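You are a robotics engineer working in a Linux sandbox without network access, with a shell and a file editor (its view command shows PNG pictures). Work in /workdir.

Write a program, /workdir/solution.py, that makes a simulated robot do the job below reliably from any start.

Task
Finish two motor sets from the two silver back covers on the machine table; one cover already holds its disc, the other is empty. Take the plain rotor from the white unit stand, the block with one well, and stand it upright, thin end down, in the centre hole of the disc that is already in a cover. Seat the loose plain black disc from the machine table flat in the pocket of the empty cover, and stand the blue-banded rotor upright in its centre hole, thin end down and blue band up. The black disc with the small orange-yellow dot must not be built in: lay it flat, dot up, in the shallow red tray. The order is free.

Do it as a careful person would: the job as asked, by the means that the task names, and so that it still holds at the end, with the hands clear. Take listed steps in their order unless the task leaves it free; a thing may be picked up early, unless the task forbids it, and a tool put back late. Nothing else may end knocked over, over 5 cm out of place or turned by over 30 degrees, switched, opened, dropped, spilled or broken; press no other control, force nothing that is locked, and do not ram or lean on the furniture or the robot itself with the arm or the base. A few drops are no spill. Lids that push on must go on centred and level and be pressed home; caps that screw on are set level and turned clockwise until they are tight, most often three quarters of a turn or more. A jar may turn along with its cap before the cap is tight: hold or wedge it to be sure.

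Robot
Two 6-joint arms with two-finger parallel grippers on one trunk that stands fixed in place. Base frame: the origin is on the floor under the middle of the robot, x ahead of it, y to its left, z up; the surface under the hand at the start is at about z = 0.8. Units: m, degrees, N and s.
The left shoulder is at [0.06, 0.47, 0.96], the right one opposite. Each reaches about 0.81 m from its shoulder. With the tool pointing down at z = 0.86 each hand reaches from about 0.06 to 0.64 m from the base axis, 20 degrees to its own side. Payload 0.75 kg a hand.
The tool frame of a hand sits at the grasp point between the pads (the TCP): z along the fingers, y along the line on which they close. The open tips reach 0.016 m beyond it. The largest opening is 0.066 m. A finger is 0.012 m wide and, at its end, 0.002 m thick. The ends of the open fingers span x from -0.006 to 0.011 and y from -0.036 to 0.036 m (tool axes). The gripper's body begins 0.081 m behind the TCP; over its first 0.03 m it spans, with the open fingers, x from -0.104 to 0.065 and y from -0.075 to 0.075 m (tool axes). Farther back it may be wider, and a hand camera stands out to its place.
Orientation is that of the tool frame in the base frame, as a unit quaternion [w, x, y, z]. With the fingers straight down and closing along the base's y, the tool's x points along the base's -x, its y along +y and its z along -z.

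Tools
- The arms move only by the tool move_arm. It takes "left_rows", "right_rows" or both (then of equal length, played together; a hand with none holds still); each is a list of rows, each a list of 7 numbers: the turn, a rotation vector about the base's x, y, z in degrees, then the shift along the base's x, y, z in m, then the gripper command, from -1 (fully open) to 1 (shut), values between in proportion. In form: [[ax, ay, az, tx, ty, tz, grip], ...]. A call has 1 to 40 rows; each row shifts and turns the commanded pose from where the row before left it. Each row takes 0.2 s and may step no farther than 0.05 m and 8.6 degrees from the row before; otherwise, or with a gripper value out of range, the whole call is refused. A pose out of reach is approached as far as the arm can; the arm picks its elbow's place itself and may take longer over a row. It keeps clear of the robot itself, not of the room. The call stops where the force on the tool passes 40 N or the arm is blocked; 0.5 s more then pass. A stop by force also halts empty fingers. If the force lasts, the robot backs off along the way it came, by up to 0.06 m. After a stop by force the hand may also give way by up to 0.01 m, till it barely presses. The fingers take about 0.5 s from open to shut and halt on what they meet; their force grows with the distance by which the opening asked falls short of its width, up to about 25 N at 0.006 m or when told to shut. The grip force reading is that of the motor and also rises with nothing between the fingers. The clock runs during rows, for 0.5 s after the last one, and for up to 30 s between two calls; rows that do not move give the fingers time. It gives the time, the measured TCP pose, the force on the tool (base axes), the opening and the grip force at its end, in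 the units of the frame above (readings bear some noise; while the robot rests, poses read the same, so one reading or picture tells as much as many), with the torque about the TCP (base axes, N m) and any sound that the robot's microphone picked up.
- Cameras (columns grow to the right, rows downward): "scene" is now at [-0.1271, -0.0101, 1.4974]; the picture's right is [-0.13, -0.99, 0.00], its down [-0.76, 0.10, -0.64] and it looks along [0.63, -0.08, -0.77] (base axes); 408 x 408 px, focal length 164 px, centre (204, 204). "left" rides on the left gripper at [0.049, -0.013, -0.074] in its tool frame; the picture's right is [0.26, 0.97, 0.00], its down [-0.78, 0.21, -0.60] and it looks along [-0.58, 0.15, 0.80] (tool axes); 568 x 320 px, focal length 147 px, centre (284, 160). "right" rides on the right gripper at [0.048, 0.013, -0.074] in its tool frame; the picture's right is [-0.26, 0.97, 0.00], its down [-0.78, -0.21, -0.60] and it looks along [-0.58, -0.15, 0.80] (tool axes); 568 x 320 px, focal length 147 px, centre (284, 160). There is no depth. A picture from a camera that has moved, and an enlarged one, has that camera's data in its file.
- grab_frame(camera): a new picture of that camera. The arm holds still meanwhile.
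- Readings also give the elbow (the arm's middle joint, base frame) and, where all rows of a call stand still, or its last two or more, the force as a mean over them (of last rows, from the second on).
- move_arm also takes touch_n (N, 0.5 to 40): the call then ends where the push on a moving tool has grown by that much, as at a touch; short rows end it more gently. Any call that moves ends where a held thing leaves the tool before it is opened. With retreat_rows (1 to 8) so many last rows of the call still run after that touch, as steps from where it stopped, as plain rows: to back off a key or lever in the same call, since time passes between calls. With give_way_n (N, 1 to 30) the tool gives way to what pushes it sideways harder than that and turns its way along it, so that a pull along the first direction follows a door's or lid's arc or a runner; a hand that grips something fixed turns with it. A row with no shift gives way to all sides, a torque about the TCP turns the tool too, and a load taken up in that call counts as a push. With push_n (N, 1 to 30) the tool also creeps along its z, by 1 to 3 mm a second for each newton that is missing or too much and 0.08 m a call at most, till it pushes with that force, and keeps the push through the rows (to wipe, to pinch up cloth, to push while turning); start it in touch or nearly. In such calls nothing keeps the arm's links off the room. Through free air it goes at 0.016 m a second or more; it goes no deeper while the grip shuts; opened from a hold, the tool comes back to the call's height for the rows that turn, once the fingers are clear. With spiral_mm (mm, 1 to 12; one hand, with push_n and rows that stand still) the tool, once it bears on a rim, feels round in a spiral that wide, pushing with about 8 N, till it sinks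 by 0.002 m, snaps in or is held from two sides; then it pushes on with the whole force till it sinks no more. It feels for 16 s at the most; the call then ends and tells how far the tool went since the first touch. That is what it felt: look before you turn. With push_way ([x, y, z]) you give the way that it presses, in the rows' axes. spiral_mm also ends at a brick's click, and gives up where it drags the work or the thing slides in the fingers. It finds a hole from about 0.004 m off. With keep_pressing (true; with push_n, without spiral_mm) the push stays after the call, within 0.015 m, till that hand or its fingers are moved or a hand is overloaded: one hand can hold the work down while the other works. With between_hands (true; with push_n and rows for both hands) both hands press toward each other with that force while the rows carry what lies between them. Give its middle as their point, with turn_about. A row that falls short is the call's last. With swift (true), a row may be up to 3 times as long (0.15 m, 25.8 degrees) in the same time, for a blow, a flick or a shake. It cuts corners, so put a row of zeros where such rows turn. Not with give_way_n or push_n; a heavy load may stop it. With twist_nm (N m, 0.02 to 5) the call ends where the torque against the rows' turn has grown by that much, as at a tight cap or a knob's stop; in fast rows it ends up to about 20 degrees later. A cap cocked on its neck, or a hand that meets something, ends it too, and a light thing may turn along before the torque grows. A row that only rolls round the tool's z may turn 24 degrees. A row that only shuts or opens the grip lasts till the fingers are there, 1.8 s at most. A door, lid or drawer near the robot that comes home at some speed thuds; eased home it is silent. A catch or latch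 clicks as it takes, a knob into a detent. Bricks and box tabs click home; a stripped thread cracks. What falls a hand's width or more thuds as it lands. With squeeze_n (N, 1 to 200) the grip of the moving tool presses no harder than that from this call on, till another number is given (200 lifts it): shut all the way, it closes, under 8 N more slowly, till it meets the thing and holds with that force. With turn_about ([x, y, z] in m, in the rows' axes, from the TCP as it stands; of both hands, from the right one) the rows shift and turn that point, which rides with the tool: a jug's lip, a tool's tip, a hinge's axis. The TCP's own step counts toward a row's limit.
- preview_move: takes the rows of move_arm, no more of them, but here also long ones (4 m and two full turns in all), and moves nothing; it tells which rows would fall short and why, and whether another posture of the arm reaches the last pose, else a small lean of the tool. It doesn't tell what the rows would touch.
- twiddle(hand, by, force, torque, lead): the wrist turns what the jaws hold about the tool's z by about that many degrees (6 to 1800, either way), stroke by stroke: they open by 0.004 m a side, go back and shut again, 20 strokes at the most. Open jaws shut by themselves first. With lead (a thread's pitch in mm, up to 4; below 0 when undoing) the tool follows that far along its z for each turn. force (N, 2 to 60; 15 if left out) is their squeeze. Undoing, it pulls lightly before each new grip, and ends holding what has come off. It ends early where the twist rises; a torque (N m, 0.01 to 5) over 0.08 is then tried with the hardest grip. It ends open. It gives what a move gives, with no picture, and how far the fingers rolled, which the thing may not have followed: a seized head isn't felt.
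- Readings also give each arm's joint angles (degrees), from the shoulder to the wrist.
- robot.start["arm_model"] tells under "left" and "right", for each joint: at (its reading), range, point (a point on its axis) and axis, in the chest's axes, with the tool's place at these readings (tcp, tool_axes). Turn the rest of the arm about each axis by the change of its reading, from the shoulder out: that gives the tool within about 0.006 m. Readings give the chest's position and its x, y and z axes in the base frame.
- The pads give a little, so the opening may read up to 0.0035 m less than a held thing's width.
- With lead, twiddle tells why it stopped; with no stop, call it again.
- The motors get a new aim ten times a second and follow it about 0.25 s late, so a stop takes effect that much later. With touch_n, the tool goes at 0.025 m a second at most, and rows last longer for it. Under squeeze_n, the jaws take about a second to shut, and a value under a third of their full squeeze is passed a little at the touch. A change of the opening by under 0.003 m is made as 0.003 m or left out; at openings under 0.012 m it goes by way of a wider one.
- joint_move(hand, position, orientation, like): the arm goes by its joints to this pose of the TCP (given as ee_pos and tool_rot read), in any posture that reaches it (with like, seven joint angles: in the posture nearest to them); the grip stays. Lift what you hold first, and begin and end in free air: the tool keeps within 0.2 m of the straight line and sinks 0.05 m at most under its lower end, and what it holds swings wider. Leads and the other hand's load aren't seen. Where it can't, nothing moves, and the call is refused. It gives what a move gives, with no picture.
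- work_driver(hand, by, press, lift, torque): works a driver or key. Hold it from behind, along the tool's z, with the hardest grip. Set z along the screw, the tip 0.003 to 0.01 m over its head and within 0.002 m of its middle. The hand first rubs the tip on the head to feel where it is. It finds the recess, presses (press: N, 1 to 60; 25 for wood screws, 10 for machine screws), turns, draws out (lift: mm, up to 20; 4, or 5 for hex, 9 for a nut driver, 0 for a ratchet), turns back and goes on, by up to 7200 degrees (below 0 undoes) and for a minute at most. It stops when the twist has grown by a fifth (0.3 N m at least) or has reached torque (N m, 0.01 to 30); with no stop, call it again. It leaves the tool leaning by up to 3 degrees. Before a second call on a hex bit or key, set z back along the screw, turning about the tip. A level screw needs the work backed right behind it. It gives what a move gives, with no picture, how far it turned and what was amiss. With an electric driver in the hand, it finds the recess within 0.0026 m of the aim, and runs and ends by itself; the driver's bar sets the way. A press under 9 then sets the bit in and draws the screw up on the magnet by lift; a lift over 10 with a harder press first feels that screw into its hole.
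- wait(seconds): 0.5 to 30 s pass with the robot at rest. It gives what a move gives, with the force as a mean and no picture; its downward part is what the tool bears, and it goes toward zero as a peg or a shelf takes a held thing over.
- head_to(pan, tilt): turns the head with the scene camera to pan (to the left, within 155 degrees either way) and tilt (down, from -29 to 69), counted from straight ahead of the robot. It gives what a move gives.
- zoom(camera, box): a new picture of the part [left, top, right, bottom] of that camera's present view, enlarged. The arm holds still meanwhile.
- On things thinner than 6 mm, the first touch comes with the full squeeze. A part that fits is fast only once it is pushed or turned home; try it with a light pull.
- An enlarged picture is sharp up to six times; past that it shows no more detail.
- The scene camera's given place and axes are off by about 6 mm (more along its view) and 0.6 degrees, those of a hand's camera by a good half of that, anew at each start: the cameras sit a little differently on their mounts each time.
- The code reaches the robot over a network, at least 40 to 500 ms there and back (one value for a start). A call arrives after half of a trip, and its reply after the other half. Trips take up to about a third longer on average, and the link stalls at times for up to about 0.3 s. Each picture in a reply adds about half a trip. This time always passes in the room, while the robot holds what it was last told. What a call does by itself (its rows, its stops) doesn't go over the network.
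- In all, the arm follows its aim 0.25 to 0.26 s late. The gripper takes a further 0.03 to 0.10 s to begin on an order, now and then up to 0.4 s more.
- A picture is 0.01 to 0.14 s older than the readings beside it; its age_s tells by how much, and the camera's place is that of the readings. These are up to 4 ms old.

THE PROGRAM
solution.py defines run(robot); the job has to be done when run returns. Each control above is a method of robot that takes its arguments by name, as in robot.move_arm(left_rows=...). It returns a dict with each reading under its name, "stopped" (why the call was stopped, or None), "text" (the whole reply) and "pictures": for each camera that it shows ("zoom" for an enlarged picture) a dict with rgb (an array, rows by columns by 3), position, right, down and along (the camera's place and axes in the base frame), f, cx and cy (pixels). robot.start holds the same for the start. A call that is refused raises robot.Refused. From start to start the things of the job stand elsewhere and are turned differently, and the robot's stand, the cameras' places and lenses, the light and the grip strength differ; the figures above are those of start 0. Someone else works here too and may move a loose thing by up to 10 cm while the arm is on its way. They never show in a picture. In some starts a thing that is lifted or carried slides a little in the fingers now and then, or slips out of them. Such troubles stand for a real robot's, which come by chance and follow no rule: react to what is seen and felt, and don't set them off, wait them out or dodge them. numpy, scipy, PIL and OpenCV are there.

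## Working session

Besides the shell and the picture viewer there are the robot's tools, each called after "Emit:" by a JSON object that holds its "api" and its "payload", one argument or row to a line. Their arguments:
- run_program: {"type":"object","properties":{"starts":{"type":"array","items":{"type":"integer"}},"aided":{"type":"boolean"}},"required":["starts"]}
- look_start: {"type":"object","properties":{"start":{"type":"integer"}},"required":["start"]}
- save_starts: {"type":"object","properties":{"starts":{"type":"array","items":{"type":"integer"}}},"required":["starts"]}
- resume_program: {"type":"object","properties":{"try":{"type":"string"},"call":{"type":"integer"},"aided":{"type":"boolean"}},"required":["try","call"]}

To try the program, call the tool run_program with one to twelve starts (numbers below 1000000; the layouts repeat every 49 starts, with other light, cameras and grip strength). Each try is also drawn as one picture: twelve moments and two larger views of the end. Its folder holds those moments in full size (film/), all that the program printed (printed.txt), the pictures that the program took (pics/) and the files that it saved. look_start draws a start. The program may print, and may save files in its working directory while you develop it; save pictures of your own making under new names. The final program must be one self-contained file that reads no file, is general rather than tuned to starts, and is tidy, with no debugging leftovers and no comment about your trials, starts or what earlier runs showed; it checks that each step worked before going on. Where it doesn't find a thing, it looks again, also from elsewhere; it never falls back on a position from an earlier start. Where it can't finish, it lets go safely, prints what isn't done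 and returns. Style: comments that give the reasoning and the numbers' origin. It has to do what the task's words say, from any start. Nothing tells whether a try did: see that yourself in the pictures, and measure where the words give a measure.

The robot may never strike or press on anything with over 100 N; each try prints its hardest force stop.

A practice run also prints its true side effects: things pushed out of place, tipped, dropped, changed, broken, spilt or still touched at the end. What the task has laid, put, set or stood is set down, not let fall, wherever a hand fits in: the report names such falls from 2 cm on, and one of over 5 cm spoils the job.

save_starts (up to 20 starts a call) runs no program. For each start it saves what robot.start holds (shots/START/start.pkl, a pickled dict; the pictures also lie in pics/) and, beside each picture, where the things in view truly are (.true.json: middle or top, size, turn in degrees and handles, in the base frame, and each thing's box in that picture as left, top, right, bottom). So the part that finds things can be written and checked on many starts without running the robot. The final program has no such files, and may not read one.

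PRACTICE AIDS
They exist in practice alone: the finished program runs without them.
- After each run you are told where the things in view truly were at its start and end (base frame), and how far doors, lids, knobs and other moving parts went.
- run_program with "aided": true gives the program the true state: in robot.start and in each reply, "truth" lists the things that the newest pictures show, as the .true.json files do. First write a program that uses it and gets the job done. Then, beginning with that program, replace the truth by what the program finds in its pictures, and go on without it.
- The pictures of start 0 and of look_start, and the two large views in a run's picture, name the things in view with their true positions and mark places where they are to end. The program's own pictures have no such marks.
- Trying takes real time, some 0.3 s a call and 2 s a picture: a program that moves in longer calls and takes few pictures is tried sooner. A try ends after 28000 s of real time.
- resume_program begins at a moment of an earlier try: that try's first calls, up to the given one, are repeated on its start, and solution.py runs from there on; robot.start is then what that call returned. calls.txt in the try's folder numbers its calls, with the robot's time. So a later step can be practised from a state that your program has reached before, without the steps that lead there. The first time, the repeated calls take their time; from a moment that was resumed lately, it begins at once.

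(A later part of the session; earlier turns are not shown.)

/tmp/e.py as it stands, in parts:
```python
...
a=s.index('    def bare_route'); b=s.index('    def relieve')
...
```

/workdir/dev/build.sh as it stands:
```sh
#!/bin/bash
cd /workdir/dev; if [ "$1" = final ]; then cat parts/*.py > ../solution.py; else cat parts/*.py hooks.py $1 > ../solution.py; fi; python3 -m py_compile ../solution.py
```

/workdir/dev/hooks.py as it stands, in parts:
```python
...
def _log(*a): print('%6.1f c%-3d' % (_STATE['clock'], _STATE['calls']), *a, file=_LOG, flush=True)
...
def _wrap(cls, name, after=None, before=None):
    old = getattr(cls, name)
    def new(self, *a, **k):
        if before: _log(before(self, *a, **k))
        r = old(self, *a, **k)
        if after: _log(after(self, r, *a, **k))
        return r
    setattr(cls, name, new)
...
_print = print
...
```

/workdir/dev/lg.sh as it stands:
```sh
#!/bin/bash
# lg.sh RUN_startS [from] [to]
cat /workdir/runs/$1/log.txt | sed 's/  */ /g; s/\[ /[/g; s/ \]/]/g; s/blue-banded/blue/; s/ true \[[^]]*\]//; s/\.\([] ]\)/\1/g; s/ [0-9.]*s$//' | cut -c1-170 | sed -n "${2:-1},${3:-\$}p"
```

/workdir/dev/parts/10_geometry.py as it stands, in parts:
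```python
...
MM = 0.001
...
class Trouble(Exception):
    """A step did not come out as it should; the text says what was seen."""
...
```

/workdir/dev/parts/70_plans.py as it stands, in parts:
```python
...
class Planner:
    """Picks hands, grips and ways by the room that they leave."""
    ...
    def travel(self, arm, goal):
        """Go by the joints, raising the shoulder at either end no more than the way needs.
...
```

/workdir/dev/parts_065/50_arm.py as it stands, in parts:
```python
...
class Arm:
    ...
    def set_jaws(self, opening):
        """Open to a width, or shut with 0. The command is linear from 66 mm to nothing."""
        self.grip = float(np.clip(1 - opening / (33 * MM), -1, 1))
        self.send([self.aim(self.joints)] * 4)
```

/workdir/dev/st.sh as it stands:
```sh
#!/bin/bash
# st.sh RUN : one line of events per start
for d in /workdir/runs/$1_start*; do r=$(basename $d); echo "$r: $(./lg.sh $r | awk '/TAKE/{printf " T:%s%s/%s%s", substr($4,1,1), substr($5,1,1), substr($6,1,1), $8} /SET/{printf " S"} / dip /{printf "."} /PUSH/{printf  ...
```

```bash
cd /workdir/dev; awk '/SET dotted/{f=1} f{print} /taken/{if(f&&n++>0)exit}' ../runs/068_start264/log.txt | cut -c1-170 | grep -v "relieved\|edge\|fingers" | head -70
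```

```text
 148.0 c98  SET dotted disc
 151.6 c99   line miss [ 0.1 -0.5  2.   0.1 -0.4] F [-5 -6 -5] over -1.5
 151.6 c100   v057 right dotted disc HELD ok f414 sup 0.99 n 91 sur 0.2 err [ 0.4 -1.5 -0.2] tilt 0.9/0 true [0.428, -0.019, 0.848] 0.1s
 155.0 c101  travel right to [496.4 -29.8 860.1] miss [ 0.   0.6 -3.3 -0.1 -0.  -0. ] q [ 44.   52.1  46.8   5.7  65.6 -17. ] zero [-0.4  0.1  0.1  0.1  0.8 -4.6]
 157.9 c102 PRINT the right arm stopped: stopped in row 8 (right hand): the held thing left the tool; the commanded pose is now the measured one
 159.3 c103  jaws 14 -> 14.0
 167.5 c104  travel right to [ 330. -440. 1040.] miss [ 1.   0.5 -0.5 -0.2  0.  -0. ] q [  7.  -16.2 110.8  -0.4  84.5  11.2] zero [-0.4  0.1  0.1  0.1  0.8 -4.6]
 167.5 c113   v058 scene stand  ok f1034 sup 0.79 n 76 sur 1.1 err [ 2.6 -1.9  0.1] tilt 0.1/0 true [0.477, 0.115, 0.834] 0.2s
 167.5 c113   v059 scene tray  ok f1034 sup 0.82 n 64 sur 1.7 err [-1.5 -2.8  0.1] tilt 0.4/0 true [0.646, -0.223, 0.815] 0.1s
 167.5 c113   v060 scene filled cover  ok f1034 sup 0.91 n 53 sur 1.1 err [ 4.2 -1.9  0. ] tilt 0.2/0 true [0.415, 0.28, 0.812] 0.0s
 167.5 c113   v061 scene empty cover  ok f1034 sup 0.83 n 60 sur 0.6 err [ 0.  -1.4 -0.2] tilt 0.1/0 true [0.453, -0.107, 0.812] 0.0s
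 167.5 c113   v062 scene blue-banded rotor  ok f1034 sup 0.61 n 106 sur 0.9 err [-2.2 -0.  -0. ] tilt 90.0/90 true [0.455, -0.203, 0.82] 0.1s
 167.5 c113   v063 scene plain rotor  ok f1034 sup 0.79 n 85 sur 1.3 err [ 3.9 -1.7  0.5] tilt 0.3/0 true [0.415, 0.279, 0.88] 0.0s
 167.5 c113 find dotted disc Disc err [-2.9 -1.   2.5] tilt 23.5/25 true [0.518, -0.05, 0.818]
 167.5 c113 STOCK done [1, 1, 0, 0]
 167.5 c113 TAKE dotted disc right lean 15
 176.2 c114  jaws 66 -> 66.0
 182.9 c115  travel right to [482.4 -51.8 891.7] miss [-1.3 -0.8 -2.5 -0.3  0.2  0.1] q [ 52.7  35.2  78.4 -35.5  41.3  46.5] zero [-0.4  0.1  0.1  0.2  0.8 -4.6]
 182.9 c116   v064 right dotted disc  ok f256 sup 1.00 n 104 sur 0.4 err [-1.9 -0.3  1.4] tilt 24.4/25 true [0.518, -0.05, 0.818] 0.2s
 182.9 c117   v065 right empty cover  ok f508 sup 0.88 n 22 sur 1.6 err [ 0.4 -1.  -0.2] tilt 0.1/0 true [0.453, -0.107, 0.812] 0.1s
 182.9 c117   v066 right plain disc  FAIL f508 None err [ 0.4 -0.6  0.3] tilt 0.1/0 true [0.453, -0.107, 0.817] 0.0s
 182.9 c118   v067 right stand  ok f335 sup 0.90 n 18 sur 3.6 err [ 2.4 -2.1  0.2] tilt 0.1/0 true [0.477, 0.115, 0.834] 0.1s
 185.8 c119  line miss [-0.6 -0.7 -0.8 -0.1  0.1] F [ 2  2 -1] over -2.5
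 185.8 c120   v068 right dotted disc  ok f206 sup 0.94 n 98 sur 1.3 err [-1.2 -1.9  0.7] tilt 24.7/25 true [0.518, -0.05, 0.818] 0.1s
 187.8 c121  line miss [ 0.  -0.5 -0.2  0.1  0. ] F [ 0 -1 -2] over -2.4
 187.8 c122   v069 right dotted disc  ok f191 sup 0.87 n 88 sur 0.8 err [-1.5 -1.7  0.6] tilt 24.8/25 true [0.518, -0.05, 0.818] 0.1s
 192.2 c125  jaws 0 -> 59.3
 192.2 c126   v070 right dotted disc HELD ok f393 sup 0.86 n 79 sur 0.3 err [-0.9 -2.2  0.6] tilt 24.2/25 true [0.517, -0.049, 0.818] 0.1s
 192.2 c126 taken; grip error [ 0.3 -0.3  0.2  1.3 -0.2  0. ]
 192.2 c126 SET dotted disc
 195.4 c127  line miss [0.1 0.4 2.2 0.3 0.1] F [-1  1 -2] over -1.6
 195.4 c128   v071 right dotted disc HELD ok f407 sup 0.98 n 90 sur 0.4 err [-0.8 -1.9  0.6] tilt 24.2/25 true [0.517, -0.049, 0.855] 0.1s
 202.6 c129  travel right to [546.2 -78.5 860.4] miss [-0.8  1.8  1.4  0.   0.  -0.1] q [40.4 52.7 44.7 -3.1 66.2 22.3] zero [-0.5  0.2 -0.1  0.2  1.2 -4.8]
 205.7 c130  travel right to [ 571.1 -103.3  870.4] miss [-1.  -1.2 -4.3 -0.4  0.5 -0.2] q [37.2 54.5 40.3 -3.9 69.7 25.1] zero [-0.5  0.2 -0.1  0.2  1.2 -4.8]
 209.7 c131  travel right to [ 596.  -153.2  870.4] miss [-0.8  1.3 -2.5  0.   0.1  0.1] q [32.4 52.1 44.7 -4.1 67.2 26. ] zero [-0.5  0.2 -0.1  0.2  1.2 -4.8]
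 213.0 c132  travel right to [ 620.9 -203.   870.4] miss [ 1.5 -0.3  3.2  0.1 -0.4 -0.1] q [27.1 51.4 45.  -4.5 67.2 26.8] zero [-0.5  0.2 -0.1  0.2  1.2 -4.8]
 216.0 c133  travel right to [ 621.4 -223.6  868.7] miss [ 0.3  1.6  1.6  0.2 -0.3 -0. ] q [26.  49.2 49.7 -5.7 65.  31.9] zero [-0.5  0.2 -0.1  0.2  1.2 -4.8]
 216.0 c134   v072 right dotted disc HELD ok f408 sup 0.97 n 90 sur 1.2 err [-0.5 -4.2  1.1] tilt 1.1/2 true [0.624, -0.217, 0.854] 0.1s
 216.0 c135   v073 right tray  ok f199 sup 1.00 n 45 sur 1.7 err [-2.  -3.8  0.2] tilt 0.3/0 true [0.646, -0.223, 0.815] 0.1s
 216.0 c135   v074 right dotted disc HELD ok f199 sup 0.92 n 83 sur 1.0 err [-0.7 -3.8  0.2] tilt 1.3/2 true [0.624, -0.217, 0.854] 0.0s
 218.7 c136  line miss [-0.4 -0.7 -1.4 -0.1  0.2] F [16  8 -2] over -0.9
 218.7 c137   v075 right tray  ok f168 sup 1.00 n 43 sur 0.9 err [-2.2 -3.6  0.2] tilt 0.3/0 true [0.646, -0.223, 0.815] 0.1s
 218.7 c137   v076 right dotted disc HELD ok f168 sup 1.00 n 90 sur 0.6 err [-1.2 -3.9  0.2] tilt 0.2/1 true [0.623, -0.22, 0.819] 0.0s
 221.7 c139  dip miss [-1.2 -1.3  2.2 -0.1  0.4] F [ 2  1 -4]
 223.1 c140  jaws 66 -> 66.0
 226.3 c141  line miss [ 0.   0.8  6.   0.2 -0.4] F [7 4 1] over -1.9
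 226.3 c142   v077 right dotted disc  ok f376 sup 0.97 n 101 sur 1.2 err [-1.3 -3.6  0.3] tilt 1.0/0 true [0.622, -0.221, 0.81] 0.1s
 226.3 c142 TAKE blue-banded rotor right lean 60
 229.0 c143  jaws 54 -> 54.1
 232.5 c144  travel right to [ 445.9 -203.7  914.6] miss [ 0.5 -0.1  0.   0.  -0.5  0. ] q [ 29.2  45.1  52.4  14.3 106.8  35.5] zero [-0.5  0.2 -0.1  0.4  1.2 -4.8]
 232.5 c145   v078 right blue-banded rotor  FAIL f304 sup 0.21 n 39 sur 1.4 err [60.4 -6.8 -0. ] tilt 90.0/90 true [0.392, -0.197, 0.82] 0.1s
 232.5 c146   v079 right blue-banded rotor  FAIL f227 sup 0.30 n 57 sur 1.4 err [60.4 -6.8 -0. ] tilt 90.0/90 true [0.392, -0.197, 0.82] 0.2s
 232.5 c146 PRINT the right camera does not show the blue-banded rotor where it should be
 240.6 c147  travel right to [ 330. -440. 1040.] miss [ 1.1  0.3 -1.4 -0.3  0.3 -0.2] q [  7.1 -16.1 111.   -0.7  84.1  11.6] zero [-0.5  0.2 -0.1  0.4  1.2 -4.8]
 240.6 c156   v080 scene stand  ok f1034 sup 0.79 n 76 sur 1.0 err [ 2.2 -2.6  0.2] tilt 0.1/0 true [0.477, 0.115, 0.834] 0.1s
 240.6 c156   v081 scene tray  ok f1034 sup 0.76 n 59 sur 1.2 err [-1.9 -3.8  0.2] tilt 0.4/0 true [0.646, -0.223, 0.815] 0.1s
 240.6 c156   v082 scene filled cover  ok f1034 sup 0.90 n 53 sur 0.7 err [ 3.9 -2.4 -0. ] tilt 0.2/0 true [0.415, 0.28, 0.812] 0.0s
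 240.6 c156   v083 scene empty cover  ok f1034 sup 0.81 n 58 sur 0.5 err [-0.4 -2.2 -0.4] tilt 0.2/0 true [0.453, -0.107, 0.812] 0.0s
 240.6 c156   v084 scene dotted disc  ok f1034 sup 0.81 n 84 sur 1.3 err [-3.4 -2.6  0.3] tilt 0.8/0 true [0.622, -0.221, 0.81] 0.0s
 240.6 c156   v085 scene plain rotor  ok f1034 sup 0.76 n 81 sur 0.8 err [ 3.6 -2.4  0.4] tilt 0.3/0 true [0.415, 0.279, 0.88] 0.0s
 240.6 c156 find blue-banded rotor BlueRotor err [-2.3 -1.   0. ] tilt 90.0/90 true [0.392, -0.197, 0.82]
 240.6 c156 STOCK done [1, 1, 1, 0]
 240.6 c156 TAKE blue-banded rotor right lean 55
 249.7 c157  jaws 54 -> 54.1
 256.4 c158  travel right to [ 383.4 -197.6  914.5] miss [-2.3 -0.6 -0.3 -0.2  0.3 -0. ] q [ 31.8  35.8  71.6  19.1 100.8  38.8] zero [-0.5  0.2 -0.1  0.4  1.2 -4.9]
 256.4 c159   v086 right blue-banded rotor  ok f301 sup 0.71 n 133 sur 1.9 err [-1.2 -2.3 -0. ] tilt 90.0/90 true [0.392, -0.197, 0.82] 0.1s
 259.1 c160  line miss [0.4 0.  0.1 0.  0.1] F [6 4 0] over -3.1
 259.1 c161   v087 right blue-banded rotor  ok f223 sup 0.71 n 129 sur 1.5 err [-0.8 -2.3 -0.1] tilt 90.0/90 true [0.392, -0.197, 0.82] 0.1s
 262.3 c162  line miss [ 0.8 -0.1 -0.1 -0.  -0.2] F [ 5  2 -2] over -3.0
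 262.3 c163   v088 right blue-banded rotor  ok f153 sup 0.73 n 120 sur 1.2 err [-0.9 -2.4 -0.1] tilt 90.0/90 true [0.392, -0.197, 0.82] 0.1s
```

```bash
cd /workdir/dev; cp -r parts parts_068; cat > x_drop2.py <<'EOF'
_DROPS = {'dotted disc': 3}
_RNG = {}
_low = Planner.low_way
class _Way(list):
    pass
def _lw(self, arm, goal):
    way = _low(self, arm, goal); name = arm.held.name
    rng = _RNG.setdefault('r', np.random.default_rng(int(arm.robot.start['left_ee_pos'][0] * 1e5) + _SEED))
    if _DROPS.get(name, 0) <= 0 or len(way) < 2 or goal[0, 3] < 0.55: return way
    _DROPS[name] -= 1; k = rng.integers(len(way) // 3, min(len(way), len(way) // 3 + 4))
    for tool in way[:k]: self.travel(arm, tool)
    old_follow = arm.follow
    def follow(path, free=True):
        j = rng.integers(1, len(path) + 1); old_follow(path[:j], free); _log('DROP', name, '%d/%d' % (k, len(way)), arm.held.place / MM)
        arm.set_jaws(66 * MM); arm.set_jaws(0); raise Trouble('provoked')
    arm.follow = follow
    try: self.travel(arm, way[k])
    finally: del arm.follow
Planner.low_way = _lw
_SEED = 0
_print2 = print
def print(*a, **k):
    if 'file' in k: return _print(*a, **k)
    _log('PRINT', *a)
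    if str(a[0]).startswith('Not'): _print(*a)
_wrap(Job, 'tow', lambda s, r, t: 'TOWED', lambda s, t: 'TOW')
EOF
./build.sh x_drop2.py
```

```text
(no output)
```

Emit:
{"api": "run_program", "payload": {
  "starts": [276,277,278,279,280,281,282,283],
  "aided": true
}}

```text
start 276: the program ran to its end; ended at 550 s after 322 calls; force stops 0; side effects: none; picture: runs/069_start276/film.png
truly, at the start (base frame, m): rotor middle [0.477, 0.065, 0.912], turned -90.0 degrees; inertia disc bore top [0.415, 0.23, 0.798], turned -102.0 degrees; inertia disc middle [0.33, -0.213, 0.804], turned 174.0 degrees; back cover pocket top [0.476, -0.158, 0.813], turned -90.0 degrees; blue banded rotor middle [0.455, -0.253, 0.82], turned -90.0 degrees; inertia disc bore top [0.33, -0.213, 0.785], turned -3.0 degrees; test disc middle [0.34, 0.119, 0.806], turned -151.0 degrees; red reject tray top [0.679, -0.245, 0.803], turned -117.0 degrees; back cover middle [0.476, -0.158, 0.812], turned -88.0 degrees; bench scale middle [0.41, -0.45, 0.809], turned -90.0 degrees; bench scale tare button middle [0.324, -0.505, 0.819], slid to -0.0 (shut 0.0, open 0.002); white unit stand middle [0.477, 0.065, 0.834], turned -90.0 degrees; arbor press ram middle [0.66, -0.45, 1.123], slid to 0.0 (shut 0.0, open 0.039); red reject tray middle [0.679, -0.245, 0.815], turned -117.0 degrees; green rack middle [0.595, 0.01, 0.811], turned -90.0 degrees; top drawer middle [0.436, 0.626, 0.637], slid to 0.0 (shut 0.0, open 0.34)
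truly, at the end (base frame, m): rotor middle [0.416, 0.23, 0.88], turned -105.0 degrees; inertia disc bore top [0.416, 0.23, 0.798], turned -102.0 degrees; inertia disc middle [0.476, -0.157, 0.817], turned -158.0 degrees; back cover pocket top [0.476, -0.158, 0.813], turned -90.0 degrees; blue banded rotor middle [0.477, -0.157, 0.88], turned 85.0 degrees; inertia disc bore top [0.476, -0.157, 0.798], turned 25.0 degrees; test disc middle [0.676, -0.245, 0.81], turned 68.0 degrees; red reject tray top [0.679, -0.245, 0.803], turned -117.0 degrees; bench scale tare button middle [0.324, -0.505, 0.819], slid to -0.0 (shut 0.0, open 0.002); bench scale middle [0.41, -0.45, 0.809], turned -90.0 degrees; gauge measure button middle [0.345, -0.668, 0.842], slid to -0.0 (shut 0.0, open 0.004); inertia disc middle [0.416, 0.23, 0.817], turned -90.0 degrees; back cover middle [0.415, 0.23, 0.812], turned -90.0 degrees; gauge probe middle [0.4, -0.744, 0.955], slid to -0.0 (shut 0.0, open 0.06); arbor press ram middle [0.66, -0.45, 1.123], slid to 0.0 (shut 0.0, open 0.039); press power switch middle [0.576, 0.25, 0.844], turned to 90.0 degrees (shut 0.0, open 90.0)
truly, parts that move: bench scale tare button slides from 0 (shut) to 2 (open) mm: -0 at the start, -0 to -0 on the way, -0 at the end; arbor press ram slides from 0 (shut) to 39 (open) mm: 0 at the start, 0 to 0 on the way, 0 at the end; top drawer slides from 0 (shut) to 340 (open) mm: 0 at the start, 0 to 0 on the way, 0 at the end; gauge measure button slides from 0 (shut) to 4 (open) mm: -0 at the start, -0 to -0 on the way, -0 at the end; gauge probe slides from 0 (shut) to 60 (open) mm: -0 at the start, -0 to -0 on the way, -0 at the end; arbor press lever turns from 0 (shut) to 90 (open) degrees: -0 at the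 start, -0 to -0 on the way, -0 at the end; press power switch turns from 0 (shut) to 90 (open) degrees: 90 at the start, 90 to 90 on the way, 90 at the end; index button slides from 0 (shut) to 4 (open) mm: -0 at the start, -0 to -0 on the way, -0 at the end

start 277: the program ran to its end; ended at 378 s after 230 calls; force stops 0; side effects: none; picture: runs/069_start277/film.png
truly, at the start (base frame, m): rotor middle [0.477, 0.065, 0.912], turned -90.0 degrees; inertia disc bore top [0.415, 0.23, 0.798], turned -102.0 degrees; inertia disc middle [0.326, -0.228, 0.804], turned -167.0 degrees; back cover pocket top [0.437, -0.078, 0.813], turned 81.0 degrees; blue banded rotor middle [0.455, -0.253, 0.82], turned -90.0 degrees; inertia disc bore top [0.326, -0.228, 0.785], turned 16.0 degrees; test disc middle [0.306, 0.088, 0.806], turned 53.0 degrees; red reject tray top [0.637, -0.264, 0.803], turned -174.0 degrees; back cover middle [0.437, -0.078, 0.812], turned 83.0 degrees; top drawer middle [0.436, 0.626, 0.637], slid to 0.0 (shut 0.0, open 0.34); white unit stand middle [0.477, 0.065, 0.834], turned -90.0 degrees; bench scale middle [0.41, -0.45, 0.809], turned -90.0 degrees; bench scale tare button middle [0.324, -0.505, 0.819], slid to -0.0 (shut 0.0, open 0.002); arbor press ram middle [0.66, -0.45, 1.123], slid to 0.0 (shut 0.0, open 0.039)
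truly, at the end (base frame, m): rotor middle [0.414, 0.23, 0.88], turned -91.0 degrees; inertia disc bore top [0.415, 0.23, 0.798], turned -102.0 degrees; inertia disc middle [0.439, -0.077, 0.817], turned -155.0 degrees; back cover pocket top [0.438, -0.077, 0.813], turned 81.0 degrees; blue banded rotor middle [0.438, -0.076, 0.88], turned 71.0 degrees; inertia disc bore top [0.439, -0.077, 0.798], turned 28.0 degrees; test disc middle [0.657, -0.264, 0.81], turned -31.0 degrees; red reject tray top [0.636, -0.264, 0.803], turned -174.0 degrees; bench scale tare button middle [0.324, -0.505, 0.819], slid to -0.0 (shut 0.0, open 0.002); bench scale middle [0.41, -0.45, 0.809], turned -90.0 degrees; gauge measure button middle [0.345, -0.668, 0.842], slid to -0.0 (shut 0.0, open 0.004); inertia disc middle [0.415, 0.23, 0.817], turned -90.0 degrees; gauge probe middle [0.4, -0.744, 0.955], slid to -0.0 (shut 0.0, open 0.06); back cover middle [0.415, 0.23, 0.812], turned -90.0 degrees; arbor press ram middle [0.66, -0.45, 1.123], slid to 0.0 (shut 0.0, open 0.039); arbor press lever middle [0.666, -0.495, 1.228], turned to -0.0 degrees (shut 0.0, open 90.0)
truly, parts that move: top drawer slides from 0 (shut) to 340 (open) mm: 0 at the start, 0 to 0 on the way, 0 at the end; bench scale tare button slides from 0 (shut) to 2 (open) mm: -0 at the start, -0 to -0 on the way, -0 at the end; arbor press ram slides from 0 (shut) to 39 (open) mm: 0 at the start, 0 to 0 on the way, 0 at the end; gauge measure button slides from 0 (shut) to 4 (open) mm: -0 at the start, -0 to -0 on the way, -0 at the end; gauge probe slides from 0 (shut) to 60 (open) mm: -0 at the start, -0 to -0 on the way, -0 at the end; arbor press lever turns from 0 (shut) to 90 (open) degrees: -0 at the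 start, -0 to -0 on the way, -0 at the end; index button slides from 0 (shut) to 4 (open) mm: -0 at the start, -0 to -0 on the way, -0 at the end; back button slides from 0 (shut) to 4 (open) mm: -0 at the start, -0 to -0 on the way, -0 at the end

start 278: the program ran to its end; ended at 547 s after 281 calls; force stops 0; side effects: none; picture: runs/069_start278/film.png
truly, at the start (base frame, m): rotor middle [0.477, 0.065, 0.912], turned -90.0 degrees; inertia disc bore top [0.415, 0.23, 0.798], turned -102.0 degrees; inertia disc middle [0.372, -0.125, 0.804], turned 173.0 degrees; back cover pocket top [0.481, -0.069, 0.813], turned -92.0 degrees; blue banded rotor middle [0.455, -0.252, 0.82], turned -90.0 degrees; inertia disc bore top [0.372, -0.125, 0.785], turned -4.0 degrees; test disc middle [0.343, -0.03, 0.806], turned -41.0 degrees; red reject tray top [0.665, -0.219, 0.803], turned -115.0 degrees; back cover middle [0.481, -0.069, 0.812], turned -90.0 degrees; bench scale middle [0.41, -0.45, 0.809], turned -90.0 degrees; red reject tray middle [0.665, -0.219, 0.815], turned -115.0 degrees; bench scale tare button middle [0.324, -0.505, 0.819], slid to -0.0 (shut 0.0, open 0.002); arbor press ram middle [0.66, -0.45, 1.123], slid to 0.0 (shut 0.0, open 0.039); white unit stand middle [0.477, 0.065, 0.834], turned -90.0 degrees; top drawer middle [0.436, 0.626, 0.637], slid to 0.0 (shut 0.0, open 0.34); green rack middle [0.595, 0.01, 0.811], turned -90.0 degrees
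truly, at the end (base frame, m): rotor middle [0.415, 0.229, 0.88], turned -90.0 degrees; inertia disc bore top [0.415, 0.23, 0.798], turned -102.0 degrees; inertia disc middle [0.483, -0.069, 0.817], turned 140.0 degrees; back cover pocket top [0.483, -0.07, 0.813], turned -92.0 degrees; blue banded rotor middle [0.483, -0.07, 0.88], turned 69.0 degrees; inertia disc bore top [0.483, -0.069, 0.798], turned -37.0 degrees; test disc middle [0.662, -0.218, 0.81], turned -25.0 degrees; red reject tray top [0.663, -0.218, 0.803], turned -115.0 degrees; bench scale tare button middle [0.324, -0.505, 0.819], slid to -0.0 (shut 0.0, open 0.002); bench scale middle [0.41, -0.45, 0.809], turned -90.0 degrees; gauge measure button middle [0.345, -0.668, 0.842], slid to -0.0 (shut 0.0, open 0.004); inertia disc middle [0.415, 0.23, 0.817], turned -90.0 degrees; gauge probe middle [0.4, -0.744, 0.955], slid to -0.0 (shut 0.0, open 0.06); back cover middle [0.415, 0.23, 0.812], turned -90.0 degrees; arbor press ram middle [0.66, -0.45, 1.123], slid to 0.0 (shut 0.0, open 0.039); press power switch middle [0.576, 0.25, 0.844], turned to 90.0 degrees (shut 0.0, open 90.0)
truly, parts that move: bench scale tare button slides from 0 (shut) to 2 (open) mm: -0 at the start, -0 to -0 on the way, -0 at the end; arbor press ram slides from 0 (shut) to 39 (open) mm: 0 at the start, 0 to 0 on the way, 0 at the end; top drawer slides from 0 (shut) to 340 (open) mm: 0 at the start, 0 to 0 on the way, 0 at the end; gauge measure button slides from 0 (shut) to 4 (open) mm: -0 at the start, -0 to -0 on the way, -0 at the end; arbor press lever turns from 0 (shut) to 90 (open) degrees: -0 at the start, -0 to -0 on the way, -0 at the end; gauge air valve turns from 0 (shut) to 90 (open) degrees: 0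 at the start, 0 to 0 on the way, 0 at the end; press power switch turns from 0 (shut) to 90 (open) degrees: 90 at the start, 90 to 90 on the way, 90 at the end; index button slides from 0 (shut) to 4 (open) mm: -0 at the start, -0 to -0 on the way, -0 at the end

start 279: the program ran to its end; ended at 413 s after 215 calls; force stops 0; side effects: none; picture: runs/069_start279/film.png
truly, at the start (base frame, m): rotor middle [0.477, 0.115, 0.912], turned -90.0 degrees; inertia disc bore top [0.415, 0.28, 0.798], turned -102.0 degrees; inertia disc middle [0.298, -0.075, 0.804], turned 8.0 degrees; back cover pocket top [0.442, -0.028, 0.813], turned 152.0 degrees; blue banded rotor middle [0.455, -0.203, 0.82], turned -90.0 degrees; inertia disc bore top [0.298, -0.075, 0.785], turned -169.0 degrees; test disc middle [0.336, 0.149, 0.806], turned -34.0 degrees; red reject tray top [0.66, -0.22, 0.803], turned -6.0 degrees; back cover middle [0.442, -0.028, 0.812], turned 154.0 degrees; bench scale middle [0.41, -0.4, 0.809], turned -90.0 degrees; white unit stand middle [0.477, 0.115, 0.834], turned -90.0 degrees; bench scale tare button middle [0.324, -0.455, 0.819], slid to -0.0 (shut 0.0, open 0.002); top drawer middle [0.436, 0.676, 0.637], slid to 0.0 (shut 0.0, open 0.34); green rack middle [0.595, 0.06, 0.811], turned -90.0 degrees; red reject tray middle [0.66, -0.22, 0.815], turned -6.0 degrees; arbor press ram middle [0.66, -0.4, 1.123], slid to 0.0 (shut 0.0, open 0.039)
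truly, at the end (base frame, m): rotor middle [0.416, 0.28, 0.88], turned -106.0 degrees; inertia disc bore top [0.416, 0.28, 0.798], turned -103.0 degrees; inertia disc middle [0.439, -0.03, 0.817], turned -7.0 degrees; back cover pocket top [0.44, -0.03, 0.813], turned 154.0 degrees; blue banded rotor middle [0.44, -0.029, 0.88], turned 84.0 degrees; inertia disc bore top [0.439, -0.03, 0.798], turned 176.0 degrees; test disc middle [0.658, -0.221, 0.81], turned -99.0 degrees; red reject tray top [0.66, -0.22, 0.803], turned -6.0 degrees; bench scale tare button middle [0.324, -0.455, 0.819], slid to -0.0 (shut 0.0, open 0.002); bench scale middle [0.41, -0.4, 0.809], turned -90.0 degrees; gauge measure button middle [0.345, -0.618, 0.842], slid to -0.0 (shut 0.0, open 0.004); gauge probe middle [0.4, -0.694, 0.955], slid to -0.0 (shut 0.0, open 0.06); inertia disc middle [0.416, 0.28, 0.817], turned -91.0 degrees; back cover middle [0.415, 0.28, 0.812], turned -90.0 degrees; arbor press ram middle [0.66, -0.4, 1.123], slid to 0.0 (shut 0.0, open 0.039); arbor press lever middle [0.666, -0.445, 1.228], turned to -0.0 degrees (shut 0.0, open 90.0)
truly, parts that move: bench scale tare button slides from 0 (shut) to 2 (open) mm: -0 at the start, -0 to -0 on the way, -0 at the end; top drawer slides from 0 (shut) to 340 (open) mm: 0 at the start, 0 to 0 on the way, 0 at the end; arbor press ram slides from 0 (shut) to 39 (open) mm: 0 at the start, 0 to 0 on the way, 0 at the end; gauge measure button slides from 0 (shut) to 4 (open) mm: -0 at the start, -0 to -0 on the way, -0 at the end; gauge probe slides from 0 (shut) to 60 (open) mm: -0 at the start, -0 to -0 on the way, -0 at the end; arbor press lever turns from 0 (shut) to 90 (open) degrees: -0 at the start, -0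 to -0 on the way, -0 at the end; gauge air valve turns from 0 (shut) to 90 (open) degrees: 0 at the start, 0 to 0 on the way, 0 at the end; counter reset button slides from 0 (shut) to 4 (open) mm: -0 at the start, -0 to -0 on the way, -0 at the end

start 280: the program ran to its end; ended at 534 s after 345 calls; force stops 0; side effects: none; picture: runs/069_start280/film.png
truly, at the start (base frame, m): rotor middle [0.527, 0.065, 0.912], turned -90.0 degrees; inertia disc bore top [0.465, 0.23, 0.798], turned -102.0 degrees; inertia disc middle [0.36, -0.203, 0.804], turned -26.0 degrees; back cover pocket top [0.509, -0.152, 0.813], turned -30.0 degrees; blue banded rotor middle [0.505, -0.253, 0.82], turned -90.0 degrees; inertia disc bore top [0.36, -0.203, 0.785], turned 157.0 degrees; test disc middle [0.381, 0.045, 0.806], turned 53.0 degrees; red reject tray top [0.7, -0.251, 0.803], turned -64.0 degrees; back cover middle [0.509, -0.152, 0.812], turned -28.0 degrees; bench scale middle [0.46, -0.45, 0.809], turned -90.0 degrees; bench scale tare button middle [0.374, -0.505, 0.819], slid to -0.0 (shut 0.0, open 0.002); top drawer middle [0.486, 0.626, 0.637], slid to 0.0 (shut 0.0, open 0.34); arbor press ram middle [0.71, -0.45, 1.123], slid to 0.0 (shut 0.0, open 0.039); white unit stand middle [0.527, 0.065, 0.834], turned -90.0 degrees; red reject tray middle [0.7, -0.251, 0.815], turned -64.0 degrees
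truly, at the end (base frame, m): rotor middle [0.466, 0.229, 0.88], turned -105.0 degrees; inertia disc bore top [0.466, 0.229, 0.798], turned -102.0 degrees; inertia disc middle [0.51, -0.152, 0.817], turned -41.0 degrees; back cover pocket top [0.509, -0.152, 0.813], turned -30.0 degrees; blue banded rotor middle [0.51, -0.152, 0.88], turned 69.0 degrees; inertia disc bore top [0.51, -0.152, 0.798], turned 142.0 degrees; test disc middle [0.7, -0.25, 0.81], turned -58.0 degrees; red reject tray top [0.7, -0.251, 0.803], turned -64.0 degrees; bench scale tare button middle [0.374, -0.505, 0.819], slid to -0.0 (shut 0.0, open 0.002); bench scale middle [0.46, -0.45, 0.809], turned -90.0 degrees; gauge measure button middle [0.395, -0.668, 0.842], slid to -0.0 (shut 0.0, open 0.004); inertia disc middle [0.466, 0.229, 0.817], turned -90.0 degrees; gauge probe middle [0.45, -0.744, 0.955], slid to -0.0 (shut 0.0, open 0.06); back cover middle [0.466, 0.229, 0.812], turned -90.0 degrees; arbor press ram middle [0.71, -0.45, 1.123], slid to 0.0 (shut 0.0, open 0.039); press power switch middle [0.626, 0.25, 0.844], turned to 90.0 degrees (shut 0.0, open 90.0)
truly, parts that move: bench scale tare button slides from 0 (shut) to 2 (open) mm: -0 at the start, -0 to -0 on the way, -0 at the end; top drawer slides from 0 (shut) to 340 (open) mm: 0 at the start, 0 to 0 on the way, 0 at the end; arbor press ram slides from 0 (shut) to 39 (open) mm: 0 at the start, 0 to 0 on the way, 0 at the end; gauge measure button slides from 0 (shut) to 4 (open) mm: -0 at the start, -0 to -0 on the way, -0 at the end; gauge probe slides from 0 (shut) to 60 (open) mm: -0 at the start, -0 to -0 on the way, -0 at the end; arbor press lever turns from 0 (shut) to 90 (open) degrees: -0 at the start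, -0 to -0 on the way, -0 at the end; press power switch turns from 0 (shut) to 90 (open) degrees: 90 at the start, 90 to 90 on the way, 90 at the end; index button slides from 0 (shut) to 4 (open) mm: -0 at the start, -0 to -0 on the way, -0 at the end

start 281: the program ran to its end; ended at 489 s after 257 calls; force stops 0; side effects: none; picture: runs/069_start281/film.png
truly, at the start (base frame, m): rotor middle [0.477, 0.015, 0.912], turned -90.0 degrees; inertia disc bore top [0.415, 0.18, 0.798], turned -102.0 degrees; inertia disc middle [0.303, -0.297, 0.804], turned -127.0 degrees; back cover pocket top [0.431, -0.178, 0.813], turned 138.0 degrees; blue banded rotor middle [0.455, -0.303, 0.82], turned -90.0 degrees; inertia disc bore top [0.303, -0.297, 0.785], turned 56.0 degrees; test disc middle [0.297, 0.025, 0.806], turned 21.0 degrees; red reject tray top [0.69, -0.286, 0.803], turned 29.0 degrees; back cover middle [0.431, -0.178, 0.812], turned 140.0 degrees; top drawer middle [0.436, 0.576, 0.637], slid to 0.0 (shut 0.0, open 0.34); bench scale middle [0.41, -0.5, 0.809], turned -90.0 degrees; bench scale tare button middle [0.324, -0.555, 0.819], slid to -0.0 (shut 0.0, open 0.002); arbor press ram middle [0.66, -0.5, 1.123], slid to 0.0 (shut 0.0, open 0.039); counter reset button middle [0.572, 0.25, 0.839], slid to -0.0 (shut 0.0, open 0.004)
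truly, at the end (base frame, m): rotor middle [0.415, 0.179, 0.88], turned -92.0 degrees; inertia disc bore top [0.415, 0.18, 0.798], turned -103.0 degrees; inertia disc middle [0.431, -0.178, 0.817], turned -114.0 degrees; back cover pocket top [0.431, -0.178, 0.813], turned 138.0 degrees; blue banded rotor middle [0.432, -0.177, 0.88], turned 82.0 degrees; inertia disc bore top [0.431, -0.178, 0.798], turned 69.0 degrees; test disc middle [0.671, -0.297, 0.81], turned 179.0 degrees; red reject tray top [0.691, -0.286, 0.803], turned 29.0 degrees; bench scale tare button middle [0.324, -0.555, 0.819], slid to -0.0 (shut 0.0, open 0.002); bench scale middle [0.41, -0.5, 0.809], turned -90.0 degrees; gauge measure button middle [0.345, -0.718, 0.842], slid to -0.0 (shut 0.0, open 0.004); arbor press ram middle [0.66, -0.5, 1.123], slid to 0.0 (shut 0.0, open 0.039); inertia disc middle [0.415, 0.18, 0.817], turned -91.0 degrees; back cover middle [0.415, 0.18, 0.812], turned -90.0 degrees; back cover middle [0.431, -0.178, 0.812], turned 140.0 degrees; counter reset button middle [0.572, 0.25, 0.839], slid to -0.0 (shut 0.0, open 0.004)
truly, parts that move: top drawer slides from 0 (shut) to 340 (open) mm: 0 at the start, 0 to 0 on the way, 0 at the end; bench scale tare button slides from 0 (shut) to 2 (open) mm: -0 at the start, -0 to -0 on the way, -0 at the end; arbor press ram slides from 0 (shut) to 39 (open) mm: 0 at the start, 0 to 0 on the way, 0 at the end; counter reset button slides from 0 (shut) to 4 (open) mm: -0 at the start, -0 to -0 on the way, -0 at the end; gauge measure button slides from 0 (shut) to 4 (open) mm: -0 at the start, -0 to -0 on the way, -0 at the end; gauge probe slides from 0 (shut) to 60 (open) mm: -0 at the start, -0 to -0 on the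 way, -0 at the end; arbor press lever turns from 0 (shut) to 90 (open) degrees: -0 at the start, -0 to -0 on the way, -0 at the end; index button slides from 0 (shut) to 4 (open) mm: -0 at the start, -0 to -0 on the way, -0 at the end

start 282: the program ran to its end; ended at 429 s after 268 calls; force stops 0; side effects: none; picture: runs/069_start282/film.png
truly, at the start (base frame, m): rotor middle [0.477, 0.065, 0.912], turned -90.0 degrees; inertia disc bore top [0.415, 0.23, 0.798], turned -102.0 degrees; inertia disc middle [0.303, -0.165, 0.804], turned -52.0 degrees; back cover pocket top [0.444, -0.065, 0.813], turned 60.0 degrees; blue banded rotor middle [0.455, -0.253, 0.82], turned -90.0 degrees; inertia disc bore top [0.303, -0.165, 0.785], turned 131.0 degrees; test disc middle [0.303, 0.049, 0.806], turned -127.0 degrees; red reject tray top [0.665, -0.206, 0.803], turned -11.0 degrees; back cover middle [0.444, -0.065, 0.812], turned 62.0 degrees; white unit stand middle [0.477, 0.065, 0.834], turned -90.0 degrees; bench scale middle [0.41, -0.45, 0.809], turned -90.0 degrees; bench scale tare button middle [0.324, -0.505, 0.819], slid to -0.0 (shut 0.0, open 0.002); top drawer middle [0.436, 0.626, 0.637], slid to 0.0 (shut 0.0, open 0.34); green rack middle [0.595, 0.01, 0.811], turned -90.0 degrees
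truly, at the end (base frame, m): rotor middle [0.415, 0.229, 0.88], turned -87.0 degrees; inertia disc bore top [0.415, 0.23, 0.798], turned -102.0 degrees; inertia disc middle [0.441, -0.068, 0.817], turned -91.0 degrees; back cover pocket top [0.441, -0.068, 0.813], turned 65.0 degrees; blue banded rotor middle [0.442, -0.068, 0.88], turned 72.0 degrees; inertia disc bore top [0.441, -0.068, 0.798], turned 92.0 degrees; test disc middle [0.634, -0.223, 0.81], turned -61.0 degrees; red reject tray top [0.662, -0.205, 0.803], turned -11.0 degrees; bench scale tare button middle [0.324, -0.505, 0.819], slid to -0.0 (shut 0.0, open 0.002); bench scale middle [0.41, -0.45, 0.809], turned -90.0 degrees; gauge measure button middle [0.345, -0.668, 0.842], slid to -0.0 (shut 0.0, open 0.004); inertia disc middle [0.415, 0.23, 0.817], turned -90.0 degrees; gauge probe middle [0.4, -0.744, 0.955], slid to -0.0 (shut 0.0, open 0.06); back cover middle [0.415, 0.23, 0.812], turned -90.0 degrees; arbor press ram middle [0.66, -0.45, 1.123], slid to 0.0 (shut 0.0, open 0.039); press power switch middle [0.576, 0.25, 0.844], turned to 90.0 degrees (shut 0.0, open 90.0)
truly, parts that move: bench scale tare button slides from 0 (shut) to 2 (open) mm: -0 at the start, -0 to -0 on the way, -0 at the end; top drawer slides from 0 (shut) to 340 (open) mm: 0 at the start, 0 to 0 on the way, 0 at the end; gauge measure button slides from 0 (shut) to 4 (open) mm: -0 at the start, -0 to -0 on the way, -0 at the end; gauge probe slides from 0 (shut) to 60 (open) mm: -0 at the start, -0 to -0 on the way, -0 at the end; arbor press ram slides from 0 (shut) to 39 (open) mm: 0 at the start, 0 to 0 on the way, 0 at the end; arbor press lever turns from 0 (shut) to 90 (open) degrees: -0 at the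 start, -0 to -0 on the way, -0 at the end; gauge air valve turns from 0 (shut) to 90 (open) degrees: 0 at the start, 0 to 0 on the way, 0 at the end; press power switch turns from 0 (shut) to 90 (open) degrees: 90 at the start, 90 to 90 on the way, 90 at the end

start 283: the program ran to its end; ended at 349 s after 219 calls; force stops 0; side effects: none; picture: runs/069_start283/film.png
truly, at the start (base frame, m): rotor middle [0.477, 0.065, 0.912], turned -90.0 degrees; inertia disc bore top [0.415, 0.23, 0.798], turned -102.0 degrees; inertia disc middle [0.342, -0.17, 0.804], turned -3.0 degrees; back cover pocket top [0.465, -0.066, 0.813], turned 171.0 degrees; blue banded rotor middle [0.455, -0.253, 0.82], turned -90.0 degrees; inertia disc bore top [0.342, -0.17, 0.785], turned 180.0 degrees; test disc middle [0.303, -0.013, 0.806], turned 156.0 degrees; red reject tray top [0.748, -0.252, 0.803], turned 74.0 degrees; index button middle [0.572, 0.45, 0.839], slid to -0.0 (shut 0.0, open 0.004); bench scale middle [0.41, -0.45, 0.809], turned -90.0 degrees; back cover middle [0.465, -0.066, 0.812], turned 173.0 degrees; top drawer middle [0.436, 0.626, 0.637], slid to 0.0 (shut 0.0, open 0.34); bench scale tare button middle [0.324, -0.505, 0.819], slid to -0.0 (shut 0.0, open 0.002); back button middle [0.572, 0.4, 0.839], slid to -0.0 (shut 0.0, open 0.004); arbor press ram middle [0.66, -0.45, 1.123], slid to 0.0 (shut 0.0, open 0.039); white unit stand middle [0.477, 0.065, 0.834], turned -90.0 degrees
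truly, at the end (base frame, m): rotor middle [0.417, 0.229, 0.88], turned -88.0 degrees; inertia disc bore top [0.417, 0.23, 0.798], turned -102.0 degrees; inertia disc middle [0.464, -0.066, 0.817], turned -1.0 degrees; back cover pocket top [0.464, -0.067, 0.813], turned 171.0 degrees; blue banded rotor middle [0.464, -0.066, 0.88], turned 84.0 degrees; inertia disc bore top [0.464, -0.066, 0.798], turned -178.0 degrees; test disc middle [0.72, -0.268, 0.81], turned 178.0 degrees; red reject tray top [0.748, -0.252, 0.803], turned 74.0 degrees; bench scale tare button middle [0.324, -0.505, 0.819], slid to -0.0 (shut 0.0, open 0.002); bench scale middle [0.41, -0.45, 0.809], turned -90.0 degrees; gauge measure button middle [0.345, -0.668, 0.842], slid to -0.0 (shut 0.0, open 0.004); index button middle [0.572, 0.45, 0.839], slid to -0.0 (shut 0.0, open 0.004); back button middle [0.572, 0.4, 0.839], slid to -0.0 (shut 0.0, open 0.004); inertia disc middle [0.417, 0.23, 0.817], turned -90.0 degrees; gauge probe middle [0.4, -0.744, 0.955], slid to -0.0 (shut 0.0, open 0.06); back cover middle [0.416, 0.23, 0.812], turned -90.0 degrees
truly, parts that move: index button slides from 0 (shut) to 4 (open) mm: -0 at the start, -0 to -0 on the way, -0 at the end; top drawer slides from 0 (shut) to 340 (open) mm: 0 at the start, 0 to 0 on the way, 0 at the end; bench scale tare button slides from 0 (shut) to 2 (open) mm: -0 at the start, -0 to -0 on the way, -0 at the end; back button slides from 0 (shut) to 4 (open) mm: -0 at the start, -0 to -0 on the way, -0 at the end; arbor press ram slides from 0 (shut) to 39 (open) mm: 0 at the start, 0 to 0 on the way, 0 at the end; gauge measure button slides from 0 (shut) to 4 (open) mm: -0 at the start, -0 to -0 on the way, -0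 at the end; gauge probe slides from 0 (shut) to 60 (open) mm: -0 at the start, -0 to -0 on the way, -0 at the end; red emergency stop slides from 0 (shut) to 8 (open) mm: 0 at the start, 0 to 0 on the way, 0 at the end
```

```bash
cd /workdir/dev; ./st.sh 069; for d in ../runs/069_start*; do echo "== $(basename $d)"; grep -h "DROP\|find dotted\|FACEUP" $d/log.txt | tail -n +2 | sed 's/^ *[0-9.]* c[0-9]* *//; s/err \[[^]]*\]//; s/dotted disc//' | tr '\n' ';' | cut -c1-700; echo; done
```

```text
069_start276:  | T:pr/l45 S.. T:pd/r5 S.. PUSH T:dd/r25 S DROP ! ! | T:dd/r25 S DROP ! ! | T:dd/r35 S TURN T:dd/l25 S ! ASIDE | T:br/r60 Sd... T:dd/r35 S DROP ! ! | T:dd/r25 S. |
069_start277:  | T:pr/l45 S.. T:pd/r5 S.. T:dd/r15 S DROP ! ! | T:dd/r15 S DROP ! ! | T:dd/r25 S.. T:br/r60 Sd.. |
069_start278:  | T:pr/l45 S.. T:pd/r15 ! | T:pd/r5 S. T:dd/r25 S DROP ! ! | T:dd/r25 S DROP ! ! | T:dd/r35 S DROP ! ! | T:br/r60 Sd... T:dd/r25 S.. |
069_start279:  | T:pr/l45 S... T:pd/r15 S.. T:dd/r35 S DROP ! ! | T:dd/r25 S DROP ! ! | T:dd/r25 S. T:br/r60 Sd.. |
069_start280:  | T:pr/l45 S.. T:pd/r5 S. T:dd/r25 ! | T:dd/r35 S DROP ! ! | T:dd/r25 S DROP ! ! | T:br/r65 Sd ! ! | T:br/r55 Sd.. T:dd/r15 ASIDE T:dd/r25 S DROP ! ! | T:dd/r35 S. |
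069_start281:  | T:pr/l50 S... T:pd/r5 S.. T:dd/r25 S DROP ! ! | T:dd/r15 S DROP ! ! | T:dd/r25 S DROP ! ! | T:br/r65 S.. T:dd/r15 S.. |
069_start282:  | T:pr/l45 S... T:pd/r5 S ! ! | T:pd/r15 S. T:dd/r25 S DROP ! ! | T:dd/r25 S ! ! | T:dd/r35 S DROP ! ! | T:br/r60 Sd.. T:dd/r15 S. |
069_start283:  | T:pr/l45 S.. T:pd/r5 S. T:dd/r45 S DROP ! ! | T:dd/r45 S DROP ! ! | T:dd/r35 S.. T:br/r55 Sd.. |
== 069_start276
DROP  7/12 [533.3 -76.3 854.4];find  Disc  tilt 27.4/29 true [0.523, -0.082, 0.819];DROP  3/4 [ 604.1 -205.2  875.5];find  Disc  tilt 0.1/177 true [0.546, -0.19, 0.805];FACEUP False;DROP  1/5 [ 391.8 -214.9  850.3];find  Disc  tilt 0.0/0 true [0.388, -0.218, 0.806];

== 069_start277
DROP  6/11 [ 461.1 -177.3  848.3];find  Disc  tilt 0.0/0 true [0.458, -0.177, 0.806];DROP  3/4 [ 625.3 -249.6  856.7];find  Disc  tilt 0.0/0 true [0.624, -0.248, 0.81];

== 069_start278
DROP  4/8 [ 506.  -151.8  852.9];find  Disc  tilt 0.0/0 true [0.506, -0.157, 0.806];DROP  2/4 [ 575.6 -150.1  885.6];find  Disc  tilt 0.0/0 true [0.575, -0.155, 0.806];DROP  1/2 [ 631.7 -182.6  870.1];find  Disc  tilt 0.0/0 true [0.633, -0.19, 0.81];

== 069_start279
DROP  6/11 [ 447.8 -127.4  849.4];find  Disc  tilt 0.0/0 true [0.444, -0.129, 0.806];DROP  4/5 [ 651.4 -201.4  875.2];find  Disc  tilt 0.0/0 true [0.648, -0.202, 0.81];

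== 069_start280
find  Disc  tilt 0.0/0 true [0.389, 0.116, 0.806];DROP  6/12 [505.6 -76.2 856.3];find  Disc  tilt 0.0/0 true [0.506, -0.069, 0.806];DROP  2/6 [ 609.5 -113.6  846.7];find  Disc  tilt 27.3/27 true [0.61, -0.119, 0.819];DROP  6/11 [ 495.9 -252.1  850.3];find  Disc  tilt 0.0/0 true [0.498, -0.251, 0.806];

== 069_start281
DROP  7/15 [ 324.1 -303.2  851.6];find  Disc  tilt 0.0/0 true [0.325, -0.302, 0.806];DROP  3/7 [ 522.6 -379.3  848.5];find  Disc  tilt 0.0/0 true [0.522, -0.379, 0.806];DROP  2/3 [ 600.2 -327.7  872.9];find  Disc  tilt 32.4/33 true [0.598, -0.331, 0.821];

== 069_start282
FACEUP True;DROP  5/10 [ 461.  -171.1  849. ];find  Disc  tilt 0.0/0 true [0.457, -0.174, 0.806];find  Disc  tilt 0.0/0 true [0.459, -0.174, 0.806];DROP  3/5 [ 621.4 -177.9  856.5];find  Disc  tilt 0.0/0 true [0.62, -0.184, 0.81];

== 069_start283
DROP  3/10 [ 424.  -137.6  859.1];find  Disc  tilt 0.0/0 true [0.421, -0.14, 0.806];DROP  4/6 [ 647.  -226.5  859.2];find  Disc  tilt 0.0/0 true [0.642, -0.232, 0.806];
```

```bash
cd /workdir/dev; ./build.sh final; cd ..; wc -l solution.py; grep -n -i "truth\|open(\|pickle\|trial\|earlier\|debug\|TODO\|start [0-9]\|in practice\|was seen to\|observed" solution.py; grep -n "print(" solution.py; sed -n 1,45p solution.py; python3 - <<'EOF'
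import ast,re,collections
src=open('/workdir/solution.py').read(); t=ast.parse(src)
names=collections.Counter(re.findall(r'[A-Za-z_]\w*',src))
for n in ast.walk(t):
    if isinstance(n,(ast.FunctionDef,ast.ClassDef)) and names[n.name]<2 and not n.name.startswith('__'): print('unused',n.name)
    if isinstance(n,(ast.Import,ast.ImportFrom)):
        for a in n.names:
            if names[(a.asname or a.name).split('.')[0]]<2: print('unused import',a.name)
    if isinstance(n,ast.Name) and isinstance(n.ctx,ast.Store) and names[n.id]<2: print('unused name',n.id,n.lineno)
print(max(map(len,src.splitlines())))
EOF
```

```text
2451 solution.py
1818:        def is_open(shift):
2430:                print(trouble)
2443:                print(f"Not done: the {thing.name} is not seen in place in the {anchor.name}.")
"""Finish two motor sets: a disc and an upright rotor in each cover, the dotted disc in the tray.

A rotor's foot finds its hole only from 1.5 mm off, while the arms read wrong by millimetres and
degrees and have no usable force sense. So the job is done by sight:

* Each part has a model outline, which is fitted to the edges of enlarged pictures.
* One Kalman filter holds the parts' poses together with the errors of the arms and the cameras.
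  What is held and where it is to go are seen in the same picture, so these errors cancel.
* Hand, grip and way are chosen by the room that they leave and by what the shoulder can lift.
* Each step is checked. After any trouble the table is surveyed again and the job goes on from
  what is seen there; a disc that has fallen face down is turned over from hand to hand.
* The job ends when a last look from the head shows everything in place.

Lengths are in metres and angles in radians; a pose is a 4 x 4 matrix, and a twist is a shift
followed by a rotation vector.
"""

import collections
import contextlib
import functools
import itertools

import cv2
import numpy as np
from scipy.sparse.csgraph import dijkstra
from scipy.spatial.transform import Rotation

MM = 0.001
DEG = np.pi / 180
UP = np.array([0.0, 0.0, 1.0])
TABLE_Z = 0.8           # as the task gives it; the filter refines it


class Trouble(Exception):
    """A step did not come out as it should; the text says what was seen."""


# ---------------------------------------------------------------- geometry

def rot(vector):
    """Rotation matrix of a rotation vector."""
    return cv2.Rodrigues(np.asarray(vector, float))[0]


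def rotvec(matrix):
123
```

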